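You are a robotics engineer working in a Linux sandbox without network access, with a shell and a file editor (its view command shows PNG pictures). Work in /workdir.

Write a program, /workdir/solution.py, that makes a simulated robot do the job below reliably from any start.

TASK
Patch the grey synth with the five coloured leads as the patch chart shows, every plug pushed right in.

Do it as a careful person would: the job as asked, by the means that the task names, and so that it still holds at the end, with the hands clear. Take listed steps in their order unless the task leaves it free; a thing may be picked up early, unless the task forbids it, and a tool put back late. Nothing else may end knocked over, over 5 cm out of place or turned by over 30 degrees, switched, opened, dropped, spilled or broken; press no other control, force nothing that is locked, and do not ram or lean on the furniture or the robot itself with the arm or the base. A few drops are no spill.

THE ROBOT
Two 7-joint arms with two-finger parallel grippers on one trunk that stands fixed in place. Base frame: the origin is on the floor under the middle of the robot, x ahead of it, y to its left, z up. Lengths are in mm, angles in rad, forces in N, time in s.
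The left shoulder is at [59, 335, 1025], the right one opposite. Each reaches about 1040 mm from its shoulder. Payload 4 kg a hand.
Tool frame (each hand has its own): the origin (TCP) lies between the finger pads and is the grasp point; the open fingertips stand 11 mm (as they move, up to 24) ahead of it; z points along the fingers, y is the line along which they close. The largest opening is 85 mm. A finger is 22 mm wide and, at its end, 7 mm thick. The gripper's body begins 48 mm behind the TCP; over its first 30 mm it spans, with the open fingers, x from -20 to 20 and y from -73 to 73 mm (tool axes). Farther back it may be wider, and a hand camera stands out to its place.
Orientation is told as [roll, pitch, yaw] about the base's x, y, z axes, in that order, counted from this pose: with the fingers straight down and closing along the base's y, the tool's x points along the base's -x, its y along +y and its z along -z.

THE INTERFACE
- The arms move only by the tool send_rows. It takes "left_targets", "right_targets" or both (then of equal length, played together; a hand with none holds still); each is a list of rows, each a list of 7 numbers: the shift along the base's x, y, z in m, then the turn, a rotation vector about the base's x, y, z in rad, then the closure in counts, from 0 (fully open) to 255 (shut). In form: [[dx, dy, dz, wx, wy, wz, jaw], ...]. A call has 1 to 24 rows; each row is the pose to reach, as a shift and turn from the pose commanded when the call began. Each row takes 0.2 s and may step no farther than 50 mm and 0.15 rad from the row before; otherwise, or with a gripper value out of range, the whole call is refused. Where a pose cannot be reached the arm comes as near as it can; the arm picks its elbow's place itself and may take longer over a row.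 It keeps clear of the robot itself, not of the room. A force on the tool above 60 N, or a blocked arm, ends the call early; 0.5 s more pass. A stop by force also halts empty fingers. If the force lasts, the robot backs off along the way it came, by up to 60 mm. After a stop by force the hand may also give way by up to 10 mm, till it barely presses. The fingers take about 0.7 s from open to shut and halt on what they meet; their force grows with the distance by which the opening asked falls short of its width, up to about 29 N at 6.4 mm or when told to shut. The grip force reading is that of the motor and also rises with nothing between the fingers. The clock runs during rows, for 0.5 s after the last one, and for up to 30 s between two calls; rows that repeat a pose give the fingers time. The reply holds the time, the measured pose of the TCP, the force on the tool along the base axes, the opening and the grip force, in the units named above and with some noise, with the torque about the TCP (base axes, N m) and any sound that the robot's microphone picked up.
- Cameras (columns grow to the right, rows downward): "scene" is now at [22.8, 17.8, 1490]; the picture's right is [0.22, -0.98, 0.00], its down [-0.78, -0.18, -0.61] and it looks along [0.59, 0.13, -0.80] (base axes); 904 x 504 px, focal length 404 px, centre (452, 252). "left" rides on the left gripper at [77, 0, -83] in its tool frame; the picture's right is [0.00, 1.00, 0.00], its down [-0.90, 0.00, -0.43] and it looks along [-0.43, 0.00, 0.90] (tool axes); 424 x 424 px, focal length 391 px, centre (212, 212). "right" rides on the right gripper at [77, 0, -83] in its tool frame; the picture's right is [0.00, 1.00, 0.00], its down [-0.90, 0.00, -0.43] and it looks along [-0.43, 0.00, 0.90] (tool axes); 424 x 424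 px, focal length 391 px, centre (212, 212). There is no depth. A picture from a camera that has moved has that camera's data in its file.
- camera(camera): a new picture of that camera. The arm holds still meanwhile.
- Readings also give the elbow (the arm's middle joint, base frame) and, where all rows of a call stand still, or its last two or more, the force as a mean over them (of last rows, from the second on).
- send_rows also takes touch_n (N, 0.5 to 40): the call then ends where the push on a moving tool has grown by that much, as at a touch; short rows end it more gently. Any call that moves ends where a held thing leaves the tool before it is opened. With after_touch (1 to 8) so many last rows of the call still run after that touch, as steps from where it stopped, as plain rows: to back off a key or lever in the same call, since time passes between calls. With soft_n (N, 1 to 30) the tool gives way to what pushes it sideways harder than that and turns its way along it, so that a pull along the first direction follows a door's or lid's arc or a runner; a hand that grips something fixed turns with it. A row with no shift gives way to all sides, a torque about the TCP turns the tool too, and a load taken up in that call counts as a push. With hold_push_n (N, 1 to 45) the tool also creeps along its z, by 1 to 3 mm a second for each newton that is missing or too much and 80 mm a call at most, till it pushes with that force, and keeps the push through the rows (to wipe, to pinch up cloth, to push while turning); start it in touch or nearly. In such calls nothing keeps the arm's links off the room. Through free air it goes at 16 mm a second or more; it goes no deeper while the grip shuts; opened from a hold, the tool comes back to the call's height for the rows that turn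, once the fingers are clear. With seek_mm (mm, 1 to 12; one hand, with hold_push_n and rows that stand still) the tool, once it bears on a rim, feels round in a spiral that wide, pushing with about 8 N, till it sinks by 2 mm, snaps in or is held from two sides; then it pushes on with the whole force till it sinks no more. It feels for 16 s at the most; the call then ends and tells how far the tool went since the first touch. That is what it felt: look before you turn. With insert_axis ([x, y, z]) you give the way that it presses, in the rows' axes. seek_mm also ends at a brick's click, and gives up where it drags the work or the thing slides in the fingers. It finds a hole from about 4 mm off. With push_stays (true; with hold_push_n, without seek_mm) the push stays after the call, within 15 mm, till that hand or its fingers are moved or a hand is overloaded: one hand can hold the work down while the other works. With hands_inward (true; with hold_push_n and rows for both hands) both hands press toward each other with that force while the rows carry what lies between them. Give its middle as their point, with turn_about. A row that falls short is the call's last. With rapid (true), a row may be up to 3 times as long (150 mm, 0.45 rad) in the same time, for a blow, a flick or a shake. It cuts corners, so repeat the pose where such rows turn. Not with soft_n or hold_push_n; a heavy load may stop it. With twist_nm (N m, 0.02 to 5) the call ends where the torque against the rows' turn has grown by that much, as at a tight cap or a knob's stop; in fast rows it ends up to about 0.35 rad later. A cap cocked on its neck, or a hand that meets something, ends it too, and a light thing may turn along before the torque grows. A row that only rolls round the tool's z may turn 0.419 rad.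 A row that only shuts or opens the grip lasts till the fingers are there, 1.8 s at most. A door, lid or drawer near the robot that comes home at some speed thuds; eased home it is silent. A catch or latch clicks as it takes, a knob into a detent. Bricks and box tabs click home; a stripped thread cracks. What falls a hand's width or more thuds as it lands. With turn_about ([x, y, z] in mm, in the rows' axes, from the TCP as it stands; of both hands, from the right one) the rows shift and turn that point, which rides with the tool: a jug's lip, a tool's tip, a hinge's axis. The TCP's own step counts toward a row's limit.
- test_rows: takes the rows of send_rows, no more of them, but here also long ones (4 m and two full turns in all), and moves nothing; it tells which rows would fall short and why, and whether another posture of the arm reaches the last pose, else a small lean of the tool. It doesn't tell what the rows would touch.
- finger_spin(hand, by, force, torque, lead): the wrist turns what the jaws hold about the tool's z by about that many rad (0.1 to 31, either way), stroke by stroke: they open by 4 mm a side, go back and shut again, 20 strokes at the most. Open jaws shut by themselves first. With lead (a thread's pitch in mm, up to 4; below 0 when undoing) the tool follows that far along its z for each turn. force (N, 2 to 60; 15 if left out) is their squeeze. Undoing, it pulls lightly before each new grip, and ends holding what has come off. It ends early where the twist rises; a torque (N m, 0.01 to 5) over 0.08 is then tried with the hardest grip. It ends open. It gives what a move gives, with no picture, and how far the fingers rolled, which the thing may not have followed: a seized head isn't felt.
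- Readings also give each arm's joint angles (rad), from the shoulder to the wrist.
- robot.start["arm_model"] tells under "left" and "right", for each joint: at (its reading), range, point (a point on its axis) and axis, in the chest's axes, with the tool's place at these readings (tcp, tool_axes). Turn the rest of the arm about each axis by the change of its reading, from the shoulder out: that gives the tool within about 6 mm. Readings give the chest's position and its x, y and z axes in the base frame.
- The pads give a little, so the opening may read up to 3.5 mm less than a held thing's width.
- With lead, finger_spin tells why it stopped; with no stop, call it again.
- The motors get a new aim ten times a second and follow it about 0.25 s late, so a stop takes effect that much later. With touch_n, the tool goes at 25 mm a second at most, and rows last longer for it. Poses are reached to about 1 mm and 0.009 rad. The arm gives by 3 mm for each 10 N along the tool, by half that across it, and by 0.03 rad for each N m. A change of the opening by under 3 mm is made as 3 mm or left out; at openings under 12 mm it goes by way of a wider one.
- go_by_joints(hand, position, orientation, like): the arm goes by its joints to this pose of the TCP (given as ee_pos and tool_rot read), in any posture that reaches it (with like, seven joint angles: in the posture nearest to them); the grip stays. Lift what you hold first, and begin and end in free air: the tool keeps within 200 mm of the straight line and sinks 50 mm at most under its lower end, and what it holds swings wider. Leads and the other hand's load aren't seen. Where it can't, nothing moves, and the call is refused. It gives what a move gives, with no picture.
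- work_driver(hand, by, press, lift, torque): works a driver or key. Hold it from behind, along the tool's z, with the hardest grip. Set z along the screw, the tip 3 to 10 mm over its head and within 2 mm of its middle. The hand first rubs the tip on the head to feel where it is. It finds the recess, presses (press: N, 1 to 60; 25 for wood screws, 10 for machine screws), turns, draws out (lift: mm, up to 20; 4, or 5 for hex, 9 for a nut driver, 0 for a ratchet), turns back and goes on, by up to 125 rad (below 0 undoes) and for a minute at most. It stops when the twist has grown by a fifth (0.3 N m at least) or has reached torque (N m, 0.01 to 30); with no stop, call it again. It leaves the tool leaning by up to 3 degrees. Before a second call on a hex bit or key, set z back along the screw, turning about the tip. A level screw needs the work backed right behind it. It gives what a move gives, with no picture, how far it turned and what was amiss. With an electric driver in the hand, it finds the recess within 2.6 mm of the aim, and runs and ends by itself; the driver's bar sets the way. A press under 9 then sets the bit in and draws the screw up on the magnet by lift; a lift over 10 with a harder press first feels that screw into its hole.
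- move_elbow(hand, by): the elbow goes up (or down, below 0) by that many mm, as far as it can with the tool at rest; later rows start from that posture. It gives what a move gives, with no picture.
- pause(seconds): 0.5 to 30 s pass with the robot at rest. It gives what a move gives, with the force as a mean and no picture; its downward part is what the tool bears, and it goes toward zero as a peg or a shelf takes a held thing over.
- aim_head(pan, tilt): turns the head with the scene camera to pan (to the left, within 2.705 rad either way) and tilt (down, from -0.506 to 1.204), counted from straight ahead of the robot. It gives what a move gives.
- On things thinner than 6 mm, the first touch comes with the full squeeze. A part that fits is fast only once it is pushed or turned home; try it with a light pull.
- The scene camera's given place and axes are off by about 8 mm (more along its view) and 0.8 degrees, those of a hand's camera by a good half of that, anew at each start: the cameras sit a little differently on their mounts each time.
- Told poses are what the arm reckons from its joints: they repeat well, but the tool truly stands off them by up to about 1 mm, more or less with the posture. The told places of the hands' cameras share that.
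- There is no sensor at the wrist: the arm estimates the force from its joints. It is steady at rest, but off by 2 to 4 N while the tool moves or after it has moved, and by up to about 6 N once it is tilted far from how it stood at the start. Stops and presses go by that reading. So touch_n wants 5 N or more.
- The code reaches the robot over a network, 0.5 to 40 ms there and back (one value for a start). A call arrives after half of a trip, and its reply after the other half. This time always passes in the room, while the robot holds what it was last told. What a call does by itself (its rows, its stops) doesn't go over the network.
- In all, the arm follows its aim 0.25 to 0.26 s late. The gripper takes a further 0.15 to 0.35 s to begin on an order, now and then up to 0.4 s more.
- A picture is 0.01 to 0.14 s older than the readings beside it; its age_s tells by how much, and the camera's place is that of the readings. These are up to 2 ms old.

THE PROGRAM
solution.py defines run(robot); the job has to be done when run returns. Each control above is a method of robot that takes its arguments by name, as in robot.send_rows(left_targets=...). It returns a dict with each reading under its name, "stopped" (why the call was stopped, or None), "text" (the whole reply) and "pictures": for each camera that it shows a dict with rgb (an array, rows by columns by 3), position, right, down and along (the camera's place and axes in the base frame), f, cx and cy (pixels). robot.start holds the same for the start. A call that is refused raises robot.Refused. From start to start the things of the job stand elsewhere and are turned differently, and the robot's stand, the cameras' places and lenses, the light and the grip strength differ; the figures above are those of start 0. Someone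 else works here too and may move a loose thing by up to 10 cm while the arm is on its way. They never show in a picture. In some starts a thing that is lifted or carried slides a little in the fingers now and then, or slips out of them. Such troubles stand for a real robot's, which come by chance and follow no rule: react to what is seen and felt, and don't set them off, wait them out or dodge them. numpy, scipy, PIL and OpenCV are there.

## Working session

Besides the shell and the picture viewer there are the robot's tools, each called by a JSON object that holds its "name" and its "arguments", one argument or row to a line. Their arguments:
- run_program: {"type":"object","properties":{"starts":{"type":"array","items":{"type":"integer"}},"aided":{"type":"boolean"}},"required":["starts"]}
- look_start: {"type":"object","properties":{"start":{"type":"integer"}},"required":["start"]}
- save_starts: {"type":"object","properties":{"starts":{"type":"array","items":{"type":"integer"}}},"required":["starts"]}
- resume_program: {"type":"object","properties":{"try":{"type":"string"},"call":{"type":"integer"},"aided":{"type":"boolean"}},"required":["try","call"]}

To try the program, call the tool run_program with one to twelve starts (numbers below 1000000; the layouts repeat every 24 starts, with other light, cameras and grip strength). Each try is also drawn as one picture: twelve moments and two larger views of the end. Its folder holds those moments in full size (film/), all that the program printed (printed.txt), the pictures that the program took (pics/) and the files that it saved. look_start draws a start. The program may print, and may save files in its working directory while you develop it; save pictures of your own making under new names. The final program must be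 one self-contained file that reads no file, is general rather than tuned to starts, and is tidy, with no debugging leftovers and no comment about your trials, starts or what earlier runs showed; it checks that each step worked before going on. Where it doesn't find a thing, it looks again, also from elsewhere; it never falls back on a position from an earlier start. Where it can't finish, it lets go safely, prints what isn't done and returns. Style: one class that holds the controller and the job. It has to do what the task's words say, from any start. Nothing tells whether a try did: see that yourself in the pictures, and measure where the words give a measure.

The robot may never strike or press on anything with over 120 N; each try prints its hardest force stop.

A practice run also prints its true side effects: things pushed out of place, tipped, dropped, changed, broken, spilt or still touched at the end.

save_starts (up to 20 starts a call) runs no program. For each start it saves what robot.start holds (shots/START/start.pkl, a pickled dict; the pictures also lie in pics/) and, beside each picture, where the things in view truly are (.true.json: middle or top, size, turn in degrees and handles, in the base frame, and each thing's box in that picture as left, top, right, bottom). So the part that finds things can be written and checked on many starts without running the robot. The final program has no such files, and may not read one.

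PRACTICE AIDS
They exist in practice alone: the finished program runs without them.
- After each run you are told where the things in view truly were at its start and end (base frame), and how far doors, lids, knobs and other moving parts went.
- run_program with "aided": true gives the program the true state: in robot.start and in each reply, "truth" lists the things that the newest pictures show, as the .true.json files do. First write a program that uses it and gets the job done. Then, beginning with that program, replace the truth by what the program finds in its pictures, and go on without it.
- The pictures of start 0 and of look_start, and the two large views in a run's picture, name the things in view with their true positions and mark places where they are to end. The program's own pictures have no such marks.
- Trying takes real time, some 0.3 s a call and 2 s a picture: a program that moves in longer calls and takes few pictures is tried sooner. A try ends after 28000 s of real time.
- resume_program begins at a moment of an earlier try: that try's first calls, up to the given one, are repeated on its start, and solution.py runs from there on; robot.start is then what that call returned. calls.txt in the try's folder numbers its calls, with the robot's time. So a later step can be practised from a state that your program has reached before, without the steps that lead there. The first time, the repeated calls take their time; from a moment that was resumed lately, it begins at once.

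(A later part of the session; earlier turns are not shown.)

View /tmp/x.png

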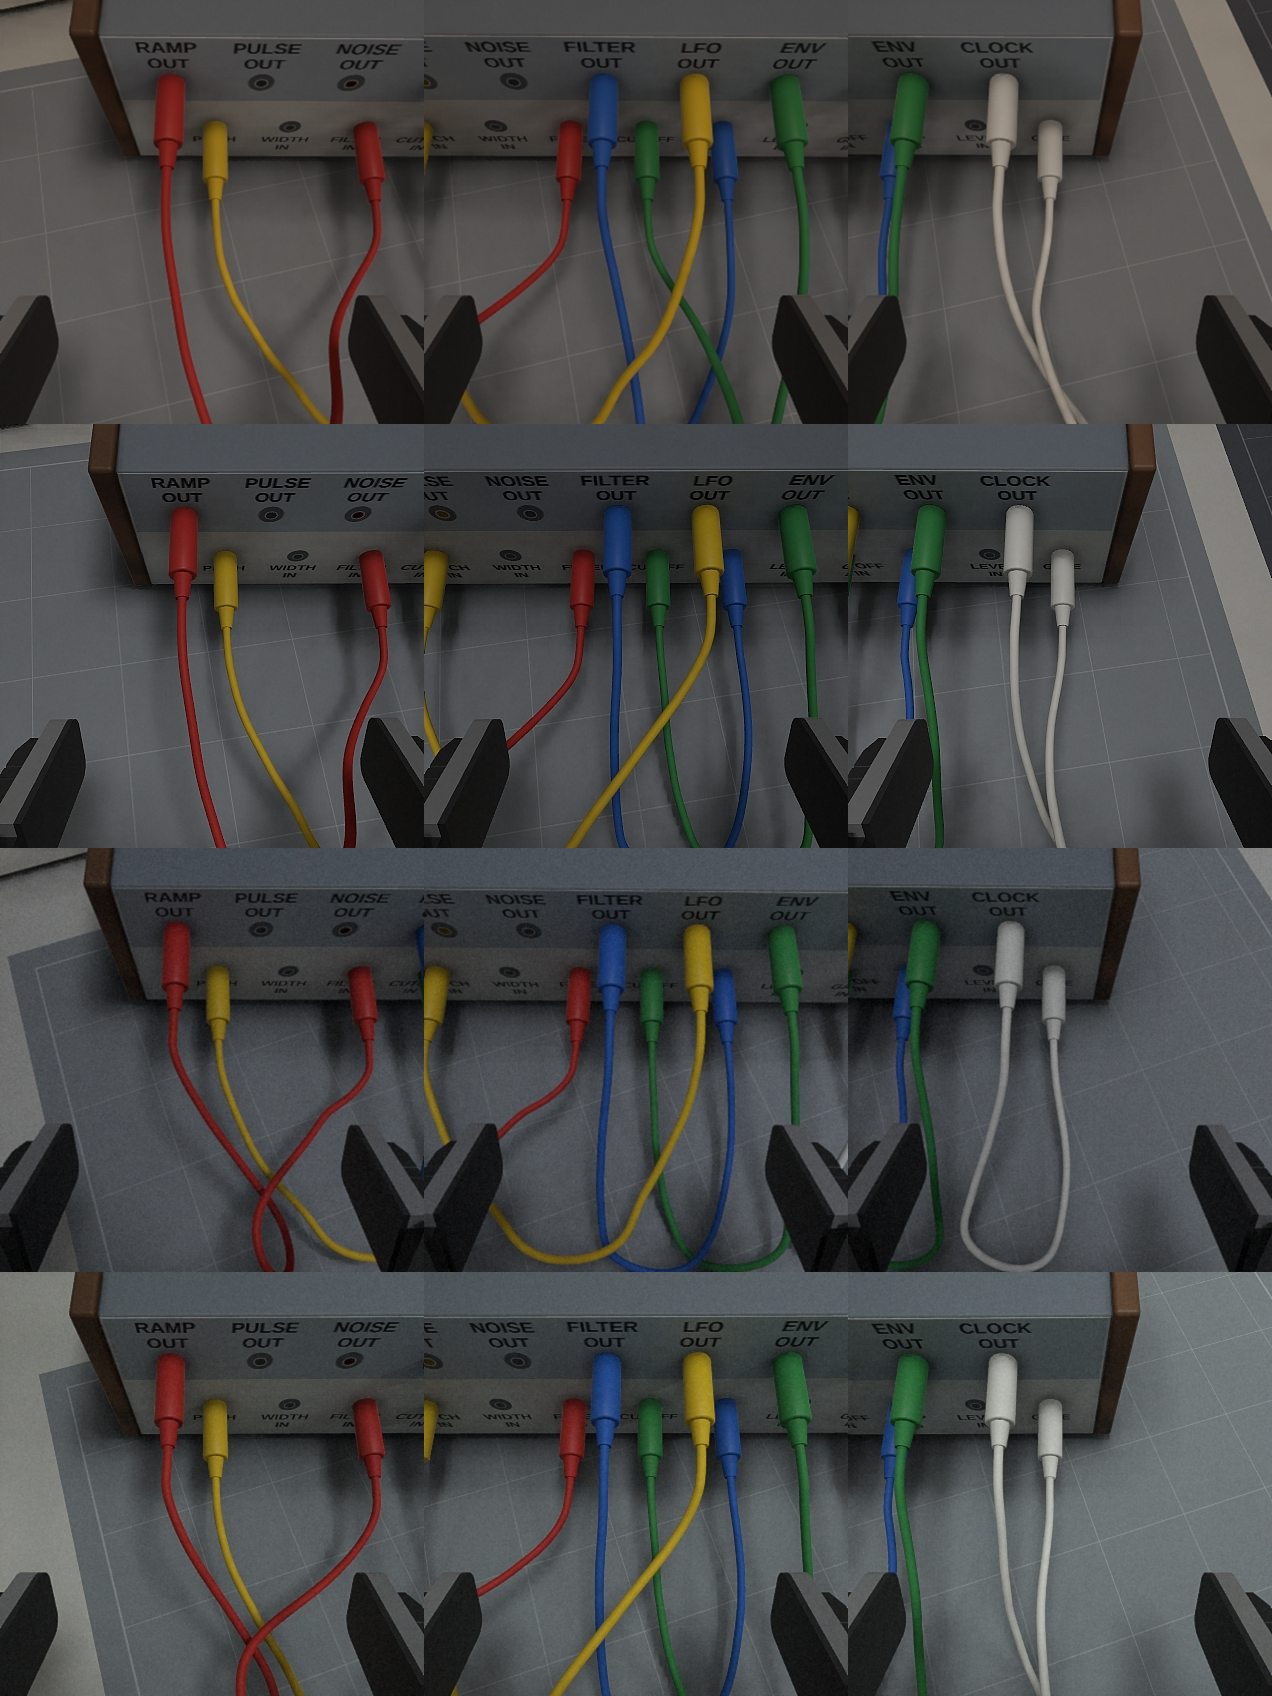

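{"name": "run_program", "arguments": {
  "starts": [840000,840001,840002,840005,840007,840009,840013,840014,840015,840017,840018,840022],
  "aided": false
}}

```text
start 840000: the program ran to its end; ended at 938 s after 437 calls; force stops 0; side effects: none; picture: runs/078_start840000/film.png
truly, at the start (base frame, mm): green patch lead middle [604.0, 402.0, 733.0]; green plug middle [698.0, 408.0, 736.0], turned -99.0 degrees; green plug middle [692.0, 366.0, 736.0], turned -99.0 degrees; red patch lead middle [557.0, 262.0, 733.0]; red plug middle [629.0, 322.0, 736.0], turned -63.0 degrees; red plug middle [648.0, 284.0, 736.0], turned -63.0 degrees; white patch lead middle [522.0, 154.0, 733.0]; white plug middle [616.0, 149.0, 736.0], turned -105.0 degrees; white plug middle [605.0, 109.0, 736.0], turned -105.0 degrees; yellow patch lead middle [470.0, 30.0, 733.0]; yellow plug middle [562.0, 52.0, 736.0], turned -90.0 degrees; yellow plug middle [562.0, 10.0, 736.0], turned -90.0 degrees; blue patch lead middle [518.0, -37.0, 733.0]; blue plug middle [609.0, -62.0, 736.0], turned -119.0 degrees; blue plug middle [589.0, -99.0, 736.0], turned -119.0 degrees; lamp arm middle [609.0, -237.0, 759.0], turned -100.0 degrees
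truly, at the end (base frame, mm): green patch lead middle [580.0, 25.0, 784.0]; green plug middle [668.0, 6.0, 802.0], turned 93.0 degrees; green plug middle [665.0, 63.0, 767.0], turned -87.0 degrees; red patch lead middle [576.0, 150.0, 789.0]; red plug middle [663.0, 101.0, 767.0], turned -87.0 degrees; red plug middle [659.0, 196.0, 802.0], turned 93.0 degrees; white patch lead middle [584.0, -48.0, 774.0]; white plug middle [670.0, -51.0, 767.0], turned -87.0 degrees; white plug middle [670.0, -32.0, 802.0], turned 93.0 degrees; yellow patch lead middle [578.0, 111.0, 781.0]; yellow plug middle [666.0, 44.0, 802.0], turned -87.0 degrees; yellow plug middle [660.0, 177.0, 767.0], turned 93.0 degrees; blue patch lead middle [577.0, 48.0, 771.0]; blue plug middle [667.0, 25.0, 767.0], turned 93.0 degrees; blue plug middle [664.0, 82.0, 802.0], turned -87.0 degrees; model hip block middle [515.0, -360.0, 742.0], turned -78.0 degrees

start 840001: the program ran to its end; ended at 1007 s after 456 calls; force stops 0; side effects: none; picture: runs/078_start840001/film.png
truly, at the start (base frame, mm): green patch lead middle [603.0, 371.0, 733.0]; green plug middle [693.0, 398.0, 736.0], turned -85.0 degrees; green plug middle [696.0, 356.0, 736.0], turned -85.0 degrees; red patch lead middle [508.0, 251.0, 733.0]; red plug middle [602.0, 258.0, 736.0], turned -99.0 degrees; red plug middle [595.0, 216.0, 736.0], turned -99.0 degrees; white patch lead middle [515.0, 157.0, 733.0]; white plug middle [605.0, 129.0, 736.0], turned -120.0 degrees; white plug middle [584.0, 93.0, 736.0], turned -120.0 degrees; yellow patch lead middle [488.0, 25.0, 733.0]; yellow plug middle [579.0, 51.0, 736.0], turned -87.0 degrees; yellow plug middle [581.0, 9.0, 736.0],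 turned -87.0 degrees; blue patch lead middle [483.0, -102.0, 733.0]; blue plug middle [576.0, -87.0, 736.0], turned -94.0 degrees; blue plug middle [573.0, -129.0, 736.0], turned -94.0 degrees; model head middle [511.0, -256.0, 740.0], turned -60.0 degrees
truly, at the end (base frame, mm): green patch lead middle [574.0, 73.0, 783.0]; green plug middle [656.0, 36.0, 802.0], turned 81.0 degrees; green plug middle [665.0, 92.0, 767.0], turned -99.0 degrees; red patch lead middle [597.0, 195.0, 788.0]; red plug middle [672.0, 130.0, 767.0], turned -99.0 degrees; red plug middle [687.0, 224.0, 802.0], turned 81.0 degrees; white patch lead middle [565.0, 9.0, 763.0]; white plug middle [650.0, -1.0, 802.0], turned -99.0 degrees; white plug middle [647.0, -20.0, 767.0], turned -99.0 degrees; yellow patch lead middle [590.0, 148.0, 785.0]; yellow plug middle [662.0, 74.0, 802.0], turned 81.0 degrees; yellow plug middle [684.0, 205.0, 767.0], turned -99.0 degrees; blue patch lead middle [576.0, 96.0, 771.0]; blue plug middle [659.0, 55.0, 767.0], turned 81.0 degrees; blue plug middle [669.0, 111.0, 802.0], turned -99.0 degrees; model hip block middle [515.0, -360.0, 742.0], turned -78.0 degrees
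A lead has slipped from the fingers.

start 840002: the program ran to its end; ended at 899 s after 420 calls; force stops 0; side effects: none; picture: runs/078_start840002/film.png
truly, at the start (base frame, mm): green patch lead middle [613.0, 293.0, 733.0]; green plug middle [703.0, 320.0, 736.0], turned -86.0 degrees; green plug middle [706.0, 278.0, 736.0], turned -86.0 degrees; red patch lead middle [463.0, 220.0, 733.0]; red plug middle [557.0, 223.0, 736.0], turned -101.0 degrees; red plug middle [549.0, 182.0, 736.0], turned -101.0 degrees; white patch lead middle [490.0, 142.0, 733.0]; white plug middle [583.0, 137.0, 736.0], turned -106.0 degrees; white plug middle [572.0, 96.0, 736.0], turned -106.0 degrees; yellow patch lead middle [488.0, 61.0, 733.0]; yellow plug middle [581.0, 46.0, 736.0], turned -112.0 degrees; yellow plug middle [565.0, 7.0, 736.0], turned -112.0 degrees; blue patch lead middle [504.0, -106.0, 733.0]; blue plug middle [590.0, -67.0, 736.0], turned -79.0 degrees; blue plug middle [598.0, -109.0, 736.0], turned -79.0 degrees; model head middle [511.0, -255.0, 740.0], turned -60.0 degrees
truly, at the end (base frame, mm): green patch lead middle [608.0, -1.0, 762.0]; green plug middle [683.0, 49.0, 767.0], turned -76.0 degrees; green plug middle [697.0, -6.0, 802.0], turned -76.0 degrees; red patch lead middle [579.0, 111.0, 765.0]; red plug middle [650.0, 178.0, 802.0], turned -76.0 degrees; red plug middle [674.0, 86.0, 767.0], turned -76.0 degrees; white patch lead middle [624.0, -68.0, 764.0]; white plug middle [706.0, -43.0, 802.0], turned -76.0 degrees; white plug middle [711.0, -62.0, 767.0], turned -76.0 degrees; yellow patch lead middle [592.0, 72.0, 765.0]; yellow plug middle [655.0, 159.0, 767.0], turned -76.0 degrees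; yellow plug middle [688.0, 31.0, 802.0], turned -76.0 degrees; blue patch lead middle [601.0, 26.0, 761.0]; blue plug middle [678.0, 67.0, 802.0], turned -76.0 degrees; blue plug middle [692.0, 12.0, 767.0], turned -76.0 degrees; model hip block middle [515.0, -360.0, 742.0], turned -78.0 degrees

start 840005: the program ran to its end; ended at 960 s after 446 calls; force stops 0; side effects: none; picture: runs/078_start840005/film.png
truly, at the start (base frame, mm): green patch lead middle [474.0, 345.0, 733.0]; green plug middle [567.0, 352.0, 736.0], turned -98.0 degrees; green plug middle [561.0, 311.0, 736.0], turned -98.0 degrees; red patch lead middle [533.0, 205.0, 733.0]; red plug middle [624.0, 228.0, 736.0], turned -86.0 degrees; red plug middle [626.0, 191.0, 736.0], turned -90.0 degrees; white patch lead middle [515.0, 143.0, 733.0]; white plug middle [608.0, 129.0, 736.0], turned -108.0 degrees; white plug middle [593.0, 92.0, 736.0], turned -112.0 degrees; yellow patch lead middle [501.0, 26.0, 733.0]; yellow plug middle [594.0, 40.0, 736.0], turned -94.0 degrees; yellow plug middle [591.0, -2.0, 736.0], turned -94.0 degrees; blue patch lead middle [583.0, -127.0, 733.0]; blue plug middle [672.0, -96.0, 736.0], turned -84.0 degrees; blue plug middle [676.0, -138.0, 736.0], turned -84.0 degrees; model head middle [511.0, -256.0, 740.0], turned -60.0 degrees
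truly, at the end (base frame, mm): green patch lead middle [613.0, 117.0, 766.0]; green plug middle [705.0, 136.0, 767.0], turned -100.0 degrees; green plug middle [695.0, 80.0, 802.0], turned -100.0 degrees; red patch lead middle [639.0, 239.0, 791.0]; red plug middle [712.0, 173.0, 767.0], turned -100.0 degrees; red plug middle [728.0, 267.0, 802.0], turned 80.0 degrees; white patch lead middle [602.0, 45.0, 766.0]; white plug middle [685.0, 24.0, 767.0], turned -100.0 degrees; white plug middle [689.0, 42.0, 802.0], turned -100.0 degrees; yellow patch lead middle [630.0, 192.0, 767.0]; yellow plug middle [725.0, 248.0, 767.0], turned -100.0 degrees; yellow plug middle [702.0, 117.0, 802.0], turned -100.0 degrees; blue patch lead middle [630.0, 159.0, 768.0]; blue plug middle [699.0, 98.0, 767.0], turned -100.0 degrees; blue plug middle [708.0, 154.0, 802.0], turned 80.0 degrees; model hip block middle [515.0, -360.0, 742.0], turned -78.0 degrees

start 840007: the program ran to its end; ended at 999 s after 466 calls; force stops 0; side effects: none; picture: runs/078_start840007/film.png
truly, at the start (base frame, mm): green patch lead middle [603.0, 352.0, 733.0]; green plug middle [690.0, 387.0, 736.0], turned -81.0 degrees; green plug middle [697.0, 345.0, 736.0], turned -81.0 degrees; red patch lead middle [501.0, 248.0, 733.0]; red plug middle [595.0, 249.0, 736.0], turned -103.0 degrees; red plug middle [586.0, 208.0, 736.0], turned -102.0 degrees; white patch lead middle [502.0, 133.0, 733.0]; white plug middle [595.0, 126.0, 736.0], turned -107.0 degrees; white plug middle [583.0, 86.0, 736.0], turned -107.0 degrees; yellow patch lead middle [454.0, 39.0, 733.0]; yellow plug middle [548.0, 43.0, 736.0], turned -100.0 degrees; yellow plug middle [541.0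, 2.0, 736.0], turned -100.0 degrees; blue patch lead middle [595.0, -146.0, 733.0]; blue plug middle [666.0, -85.0, 736.0], turned -62.0 degrees; blue plug middle [685.0, -122.0, 736.0], turned -62.0 degrees; model head middle [511.0, -256.0, 740.0], turned -60.0 degrees
truly, at the end (base frame, mm): green patch lead middle [560.0, 96.0, 764.0]; green plug middle [647.0, 124.0, 767.0], turned -91.0 degrees; green plug middle [646.0, 67.0, 802.0], turned -91.0 degrees; red patch lead middle [565.0, 217.0, 789.0]; red plug middle [648.0, 162.0, 767.0], turned -91.0 degrees; red plug middle [650.0, 257.0, 802.0], turned 89.0 degrees; white patch lead middle [559.0, 27.0, 764.0]; white plug middle [645.0, 29.0, 802.0], turned -91.0 degrees; white plug middle [645.0, 10.0, 767.0], turned -91.0 degrees; yellow patch lead middle [564.0, 168.0, 784.0]; yellow plug middle [647.0, 105.0, 802.0], turned 89.0 degrees; yellow plug middle [649.0, 238.0, 767.0], turned -91.0 degrees; blue patch lead middle [560.0, 123.0, 764.0]; blue plug middle [648.0, 143.0, 802.0], turned -91.0 degrees; blue plug middle [646.0, 86.0, 767.0], turned -91.0 degrees; model hip block middle [515.0, -360.0, 742.0], turned -78.0 degrees

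start 840009: the program ran to its end; ended at 938 s after 433 calls; force stops 0; side effects: none; picture: runs/078_start840009/film.png
truly, at the start (base frame, mm): green patch lead middle [464.0, 278.0, 733.0]; green plug middle [545.0, 324.0, 736.0], turned -73.0 degrees; green plug middle [557.0, 284.0, 736.0], turned -73.0 degrees; red patch lead middle [458.0, 194.0, 734.0]; red plug middle [541.0, 240.0, 736.0], turned -74.0 degrees; red plug middle [551.0, 200.0, 736.0], turned -75.0 degrees; white patch lead middle [472.0, 137.0, 734.0]; white plug middle [566.0, 132.0, 736.0], turned -102.0 degrees; white plug middle [553.0, 92.0, 736.0], turned -104.0 degrees; yellow patch lead middle [475.0, 41.0, 733.0]; yellow plug middle [569.0, 42.0, 736.0], turned -102.0 degrees; yellow plug middle [560.0, 1.0, 736.0], turned -102.0 degrees; blue patch lead middle [474.0, -95.0, 733.0]; blue plug middle [567.0, -81.0, 736.0], turned -95.0 degrees; blue plug middle [563.0, -123.0, 736.0], turned -95.0 degrees; lamp arm middle [609.0, -237.0, 759.0], turned -100.0 degrees
truly, at the end (base frame, mm): green patch lead middle [577.0, 68.0, 783.0]; green plug middle [658.0, 29.0, 802.0], turned 80.0 degrees; green plug middle [668.0, 85.0, 767.0], turned -100.0 degrees; red patch lead middle [602.0, 189.0, 789.0]; red plug middle [675.0, 122.0, 767.0], turned -101.0 degrees; red plug middle [692.0, 216.0, 802.0], turned 80.0 degrees; white patch lead middle [565.0, 3.0, 765.0]; white plug middle [651.0, -8.0, 802.0], turned -101.0 degrees; white plug middle [648.0, -27.0, 767.0], turned -100.0 degrees; yellow patch lead middle [594.0, 142.0, 785.0]; yellow plug middle [665.0, 66.0, 802.0], turned 79.0 degrees; yellow plug middle [689.0, 197.0, 767.0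], turned -100.0 degrees; blue patch lead middle [579.0, 91.0, 771.0]; blue plug middle [661.0, 48.0, 767.0], turned 79.0 degrees; blue plug middle [672.0, 104.0, 802.0], turned -100.0 degrees; model hip block middle [515.0, -360.0, 742.0], turned -78.0 degrees

start 840013: the program ran to its end; ended at 997 s after 454 calls; force stops 0; side effects: none; picture: runs/078_start840013/film.png
truly, at the start (base frame, mm): green patch lead middle [591.0, 366.0, 733.0]; green plug middle [676.0, 406.0, 736.0], turned -78.0 degrees; green plug middle [685.0, 365.0, 736.0], turned -78.0 degrees; red patch lead middle [525.0, 209.0, 733.0]; red plug middle [601.0, 263.0, 736.0], turned -68.0 degrees; red plug middle [617.0, 224.0, 736.0], turned -68.0 degrees; white patch lead middle [484.0, 87.0, 734.0]; white plug middle [553.0, 151.0, 736.0], turned -58.0 degrees; white plug middle [574.0, 115.0, 736.0], turned -63.0 degrees; yellow patch lead middle [538.0, 50.0, 733.0]; yellow plug middle [632.0, 55.0, 736.0], turned -100.0 degrees; yellow plug middle [625.0, 13.0, 736.0], turned -100.0 degrees; blue patch lead middle [612.0, -125.0, 733.0]; blue plug middle [705.0, -136.0, 736.0], turned -110.0 degrees; blue plug middle [691.0, -175.0, 736.0], turned -110.0 degrees; model head middle [511.0, -256.0, 740.0], turned -60.0 degrees
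truly, at the end (base frame, mm): green patch lead middle [606.0, 105.0, 762.0]; green plug middle [697.0, 123.0, 767.0], turned -101.0 degrees; green plug middle [686.0, 67.0, 802.0], turned -101.0 degrees; red patch lead middle [630.0, 228.0, 788.0]; red plug middle [703.0, 160.0, 767.0], turned -101.0 degrees; red plug middle [721.0, 253.0, 802.0], turned 79.0 degrees; white patch lead middle [592.0, 40.0, 769.0]; white plug middle [679.0, 29.0, 802.0], turned -101.0 degrees; white plug middle [676.0, 11.0, 767.0], turned -100.0 degrees; yellow patch lead middle [623.0, 180.0, 765.0]; yellow plug middle [717.0, 235.0, 767.0], turned -100.0 degrees; yellow plug middle [693.0, 104.0, 802.0], turned -101.0 degrees; blue patch lead middle [611.0, 131.0, 762.0]; blue plug middle [700.0, 141.0, 802.0], turned -101.0 degrees; blue plug middle [690.0, 85.0, 767.0], turned -101.0 degrees; model hip block middle [515.0, -360.0, 742.0], turned -78.0 degrees

start 840014: the program ran to its end; ended at 937 s after 435 calls; force stops 0; side effects: none; picture: runs/078_start840014/film.png
truly, at the start (base frame, mm): green patch lead middle [573.0, 322.0, 733.0]; green plug middle [665.0, 340.0, 736.0], turned -92.0 degrees; green plug middle [663.0, 298.0, 736.0], turned -92.0 degrees; red patch lead middle [474.0, 236.0, 733.0]; red plug middle [568.0, 235.0, 736.0], turned -104.0 degrees; red plug middle [558.0, 194.0, 736.0], turned -104.0 degrees; white patch lead middle [470.0, 102.0, 733.0]; white plug middle [561.0, 125.0, 736.0], turned -89.0 degrees; white plug middle [562.0, 83.0, 736.0], turned -89.0 degrees; yellow patch lead middle [524.0, 32.0, 733.0]; yellow plug middle [618.0, 39.0, 736.0], turned -99.0 degrees; yellow plug middle [612.0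, -2.0, 736.0], turned -99.0 degrees; blue patch lead middle [448.0, -52.0, 733.0]; blue plug middle [536.0, -17.0, 736.0], turned -82.0 degrees; blue plug middle [542.0, -59.0, 736.0], turned -82.0 degrees; model head middle [511.0, -256.0, 740.0], turned -60.0 degrees
truly, at the end (base frame, mm): green patch lead middle [563.0, 76.0, 766.0]; green plug middle [651.0, 107.0, 767.0], turned -90.0 degrees; green plug middle [651.0, 50.0, 802.0], turned -90.0 degrees; red patch lead middle [567.0, 197.0, 790.0]; red plug middle [651.0, 145.0, 767.0], turned -90.0 degrees; red plug middle [650.0, 240.0, 802.0], turned 90.0 degrees; white patch lead middle [565.0, 7.0, 764.0]; white plug middle [651.0, 12.0, 802.0], turned -90.0 degrees; white plug middle [651.0, -7.0, 767.0], turned -90.0 degrees; yellow patch lead middle [567.0, 149.0, 784.0]; yellow plug middle [651.0, 88.0, 802.0], turned 90.0 degrees; yellow plug middle [650.0, 221.0, 767.0], turned -90.0 degrees; blue patch lead middle [562.0, 96.0, 770.0]; blue plug middle [651.0, 69.0, 767.0], turned 90.0 degrees; blue plug middle [651.0, 126.0, 802.0], turned -90.0 degrees; model hip block middle [515.0, -360.0, 742.0], turned -78.0 degrees

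start 840015: the program ran to its end; ended at 956 s after 433 calls; force stops 0; side effects: none; picture: runs/078_start840015/film.png
truly, at the start (base frame, mm): green patch lead middle [435.0, 286.0, 733.0]; green plug middle [520.0, 324.0, 736.0], turned -79.0 degrees; green plug middle [528.0, 283.0, 736.0], turned -79.0 degrees; red patch lead middle [545.0, 263.0, 735.0]; red plug middle [638.0, 260.0, 736.0], turned -105.0 degrees; red plug middle [627.0, 219.0, 736.0], turned -105.0 degrees; white patch lead middle [533.0, 183.0, 733.0]; white plug middle [621.0, 151.0, 736.0], turned -122.0 degrees; white plug middle [599.0, 116.0, 736.0], turned -122.0 degrees; yellow patch lead middle [492.0, 60.0, 733.0]; yellow plug middle [585.0, 42.0, 736.0], turned -114.0 degrees; yellow plug middle [568.0, 4.0, 736.0], turned -114.0 degrees; blue patch lead middle [620.0, -36.0, 733.0]; blue plug middle [714.0, -48.0, 736.0], turned -115.0 degrees; blue plug middle [696.0, -86.0, 736.0], turned -115.0 degrees; model head middle [511.0, -255.0, 740.0], turned -60.0 degrees
truly, at the end (base frame, mm): green patch lead middle [605.0, 110.0, 762.0]; green plug middle [687.0, 142.0, 767.0], turned -85.0 degrees; green plug middle [692.0, 85.0, 802.0], turned -85.0 degrees; red patch lead middle [594.0, 218.0, 771.0]; red plug middle [677.0, 274.0, 802.0], turned -85.0 degrees; red plug middle [684.0, 180.0, 767.0], turned -86.0 degrees; white patch lead middle [610.0, 38.0, 764.0]; white plug middle [695.0, 47.0, 802.0], turned -85.0 degrees; white plug middle [697.0, 28.0, 767.0], turned -85.0 degrees; yellow patch lead middle [599.0, 181.0, 772.0]; yellow plug middle [678.0, 255.0, 767.0], turned -85.0 degrees; yellow plug middle [689.0, 123.0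, 802.0], turned -85.0 degrees; blue patch lead middle [602.0, 123.0, 765.0]; blue plug middle [691.0, 104.0, 767.0], turned 95.0 degrees; blue plug middle [686.0, 161.0, 802.0], turned -85.0 degrees; model hip block middle [515.0, -360.0, 742.0], turned -78.0 degrees

start 840017: the program ran to its end; ended at 905 s after 408 calls; force stops 0; side effects: none; picture: runs/078_start840017/film.png
truly, at the start (base frame, mm): green patch lead middle [504.0, 467.0, 733.0]; green plug middle [597.0, 471.0, 736.0], turned -100.0 degrees; green plug middle [590.0, 430.0, 736.0], turned -100.0 degrees; red patch lead middle [485.0, 385.0, 733.0]; red plug middle [574.0, 352.0, 736.0], turned -124.0 degrees; red plug middle [550.0, 317.0, 736.0], turned -124.0 degrees; white patch lead middle [469.0, 188.0, 733.0]; white plug middle [544.0, 246.0, 736.0], turned -66.0 degrees; white plug middle [560.0, 207.0, 736.0], turned -66.0 degrees; yellow patch lead middle [519.0, 174.0, 733.0]; yellow plug middle [613.0, 160.0, 736.0], turned -111.0 degrees; yellow plug middle [597.0, 121.0, 736.0], turned -111.0 degrees; blue patch lead middle [533.0, 15.0, 733.0]; blue plug middle [613.0, 64.0, 736.0], turned -71.0 degrees; blue plug middle [626.0, 24.0, 736.0], turned -71.0 degrees; model head middle [511.0, -155.0, 740.0], turned -60.0 degrees
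truly, at the end (base frame, mm): green patch lead middle [608.0, 176.0, 783.0]; green plug middle [690.0, 142.0, 802.0], turned 82.0 degrees; green plug middle [698.0, 198.0, 767.0], turned -97.0 degrees; red patch lead middle [626.0, 300.0, 787.0]; red plug middle [703.0, 236.0, 767.0], turned -98.0 degrees; red plug middle [715.0, 330.0, 802.0], turned 82.0 degrees; white patch lead middle [599.0, 102.0, 774.0]; white plug middle [683.0, 85.0, 767.0], turned -98.0 degrees; white plug middle [685.0, 104.0, 802.0], turned 83.0 degrees; yellow patch lead middle [620.0, 257.0, 773.0]; yellow plug middle [713.0, 311.0, 767.0], turned -97.0 degrees; yellow plug middle [695.0, 180.0, 802.0], turned -98.0 degrees; blue patch lead middle [610.0, 201.0, 765.0]; blue plug middle [693.0, 161.0, 767.0], turned 82.0 degrees; blue plug middle [700.0, 217.0, 802.0], turned -98.0 degrees; model hip block middle [515.0, -260.0, 742.0], turned -78.0 degrees

start 840018: the program ran to its end; ended at 904 s after 427 calls; force stops 0; side effects: none; picture: runs/078_start840018/film.png
truly, at the start (base frame, mm): green patch lead middle [612.0, 479.0, 733.0]; green plug middle [706.0, 477.0, 736.0], turned -104.0 degrees; green plug middle [696.0, 436.0, 736.0], turned -104.0 degrees; red patch lead middle [464.0, 318.0, 733.0]; red plug middle [557.0, 327.0, 736.0], turned -98.0 degrees; red plug middle [552.0, 285.0, 736.0], turned -98.0 degrees; white patch lead middle [456.0, 226.0, 733.0]; white plug middle [548.0, 246.0, 736.0], turned -90.0 degrees; white plug middle [548.0, 204.0, 736.0], turned -90.0 degrees; yellow patch lead middle [457.0, 108.0, 733.0]; yellow plug middle [547.0, 137.0, 736.0], turned -85.0 degrees; yellow plug middle [550.0, 95.0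, 736.0], turned -85.0 degrees; blue patch lead middle [534.0, -31.0, 733.0]; blue plug middle [626.0, -13.0, 736.0], turned -92.0 degrees; blue plug middle [624.0, -55.0, 736.0], turned -92.0 degrees; model head middle [511.0, -155.0, 740.0], turned -60.0 degrees
truly, at the end (base frame, mm): green patch lead middle [588.0, 107.0, 784.0]; green plug middle [678.0, 101.0, 802.0], turned 101.0 degrees; green plug middle [667.0, 157.0, 767.0], turned -79.0 degrees; red patch lead middle [563.0, 222.0, 776.0]; red plug middle [641.0, 287.0, 802.0], turned -79.0 degrees; red plug middle [659.0, 194.0, 767.0], turned -79.0 degrees; white patch lead middle [601.0, 43.0, 764.0]; white plug middle [685.0, 64.0, 802.0], turned -79.0 degrees; white plug middle [689.0, 45.0, 767.0], turned -79.0 degrees; yellow patch lead middle [577.0, 181.0, 772.0]; yellow plug middle [670.0, 138.0, 802.0], turned 101.0 degrees; yellow plug middle [644.0, 268.0, 767.0], turned -79.0 degrees; blue patch lead middle [583.0, 137.0, 762.0]; blue plug middle [663.0, 175.0, 802.0], turned -79.0 degrees; blue plug middle [674.0, 119.0, 767.0], turned -79.0 degrees; model hip block middle [515.0, -260.0, 742.0], turned -78.0 degrees

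start 840022: the program ran to its end; ended at 896 s after 423 calls; force stops 0; side effects: none; picture: runs/078_start840022/film.png
truly, at the start (base frame, mm): green patch lead middle [582.0, 416.0, 733.0]; green plug middle [675.0, 402.0, 736.0], turned -111.0 degrees; green plug middle [660.0, 363.0, 736.0], turned -111.0 degrees; red patch lead middle [590.0, 292.0, 733.0]; red plug middle [679.0, 322.0, 736.0], turned -84.0 degrees; red plug middle [684.0, 281.0, 736.0], turned -84.0 degrees; white patch lead middle [560.0, 132.0, 733.0]; white plug middle [648.0, 163.0, 736.0], turned -83.0 degrees; white plug middle [653.0, 122.0, 736.0], turned -83.0 degrees; yellow patch lead middle [485.0, 82.0, 733.0]; yellow plug middle [575.0, 55.0, 736.0], turned -120.0 degrees; yellow plug middle [554.0, 19.0, 736.0], turned -120.0 degrees; blue patch lead middle [459.0, -16.0, 733.0]; blue plug middle [547.0, -50.0, 736.0], turned -124.0 degrees; blue plug middle [524.0, -84.0, 736.0], turned -124.0 degrees; model head middle [511.0, -255.0, 740.0], turned -60.0 degrees
truly, at the end (base frame, mm): green patch lead middle [608.0, 36.0, 783.0]; green plug middle [695.0, 12.0, 802.0], turned 90.0 degrees; green plug middle [695.0, 69.0, 767.0], turned -90.0 degrees; red patch lead middle [608.0, 156.0, 771.0]; red plug middle [696.0, 202.0, 802.0], turned -90.0 degrees; red plug middle [695.0, 107.0, 767.0], turned -90.0 degrees; white patch lead middle [609.0, -36.0, 773.0]; white plug middle [695.0, -45.0, 767.0], turned -90.0 degrees; white plug middle [695.0, -26.0, 802.0], turned 90.0 degrees; yellow patch lead middle [610.0, 114.0, 772.0]; yellow plug middle [696.0, 183.0, 767.0], turned -90.0 degrees; yellow plug middle [695.0, 50.0, 802.0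], turned -91.0 degrees; blue patch lead middle [608.0, 64.0, 765.0]; blue plug middle [695.0, 31.0, 767.0], turned 90.0 degrees; blue plug middle [695.0, 88.0, 802.0], turned -90.0 degrees; model hip block middle [515.0, -360.0, 742.0], turned -78.0 degrees
```

```bash
cd /workdir && for d in runs/078_start*; do echo "$d: $(cat $d/printed.txt | tr '\n' '|')"; done; grep -n "slipped" solution.py; wc -l solution.py; ls runs/078_start840001; ls runs/078_start840001/pics | wc -l; head -c 1500 runs/078_start840001/calls.txt
```

```text
runs/078_start840000: 
runs/078_start840001: A lead has slipped from the fingers.|
runs/078_start840002: 
runs/078_start840005: 
runs/078_start840007: 
runs/078_start840009: 
runs/078_start840013: 
runs/078_start840014: 
runs/078_start840015: 
runs/078_start840017: 
runs/078_start840018: 
runs/078_start840022: 
1097:            slipped = self.state['left_grip_width'] < 1
1098:            if slipped or self.state['stopped'] or np.linalg.norm((self.pose(point) - stop)[:3]) > 6:
1099:                print('A lead has slipped from the fingers.' if slipped else 'The hand was held up on its way.')
1397 solution.py
calls.txt
film
film.png
pics
printed.txt
solution.py
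142
1 2.7 s send_rows
2 4.2 s go_by_joints
3 14.2 s go_by_joints
4 18.1 s go_by_joints
5 19.6 s send_rows
6 20.7 s aim_head
7 20.8 s camera
8 27.3 s go_by_joints
9 28.8 s send_rows
10 28.9 s camera
11 32.1 s send_rows
12 32.1 s camera
13 33.7 s send_rows
14 37.0 s send_rows
15 37.1 s camera
16 38.6 s send_rows
17 43.8 s go_by_joints
18 46.3 s send_rows
19 46.3 s camera
20 47.9 s send_rows
21 50.3 s go_by_joints
22 52.1 s send_rows
23 52.1 s camera
24 55.2 s send_rows
25 57.7 s send_rows
26 57.8 s camera
27 66.5 s go_by_joints
28 68.1 s send_rows
29 68.1 s camera
30 70.5 s send_rows
31 70.5 s camera
32 72.9 s send_rows
33 72.9 s camera
34 76.2 s send_rows
35 76.2 s camera
36 78.3 s send_rows
37 80.7 s send_rows
38 81.6 s send_rows
39 82.5 s send_rows
40 84.3 s send_rows
41 85.8 s send_rows
42 86.8 s send_rows
43 90.9 s send_rows
44 102.7 s send_rows
45 103.4 s send_rows
46 105.7 s send_rows
47 109.0 s send_rows
48 115.4 s send_rows
49 122.5 s send_rows
50 122.6 s camera
51 125.0 s send_rows
52 127.0 s send_rows
53 128.5 s send_rows
54 129.5 s send_rows
55 130.4 s send_rows
56 132.3 s send_rows
57 133.9 s send_rows
58 137.8 s send_rows
59 139.2 s send_rows
60 143.1 s send_rows
61 144.4 s send_rows
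62 145.8 s send_rows
63 147.9 s send_rows
64 148.9 s send_rows
65 150.4 s send_rows
66 152.8 s send_rows
67 152.8 s camera
68 155.2 s send_rows
69 155.2 s camera
70 157.6 s send_rows
71 157.6 s camera
72 162.2 s send_rows
73 162.2 s camera
74 164.3 s send_rows
75 166.6 s send_rows
76 167.
```

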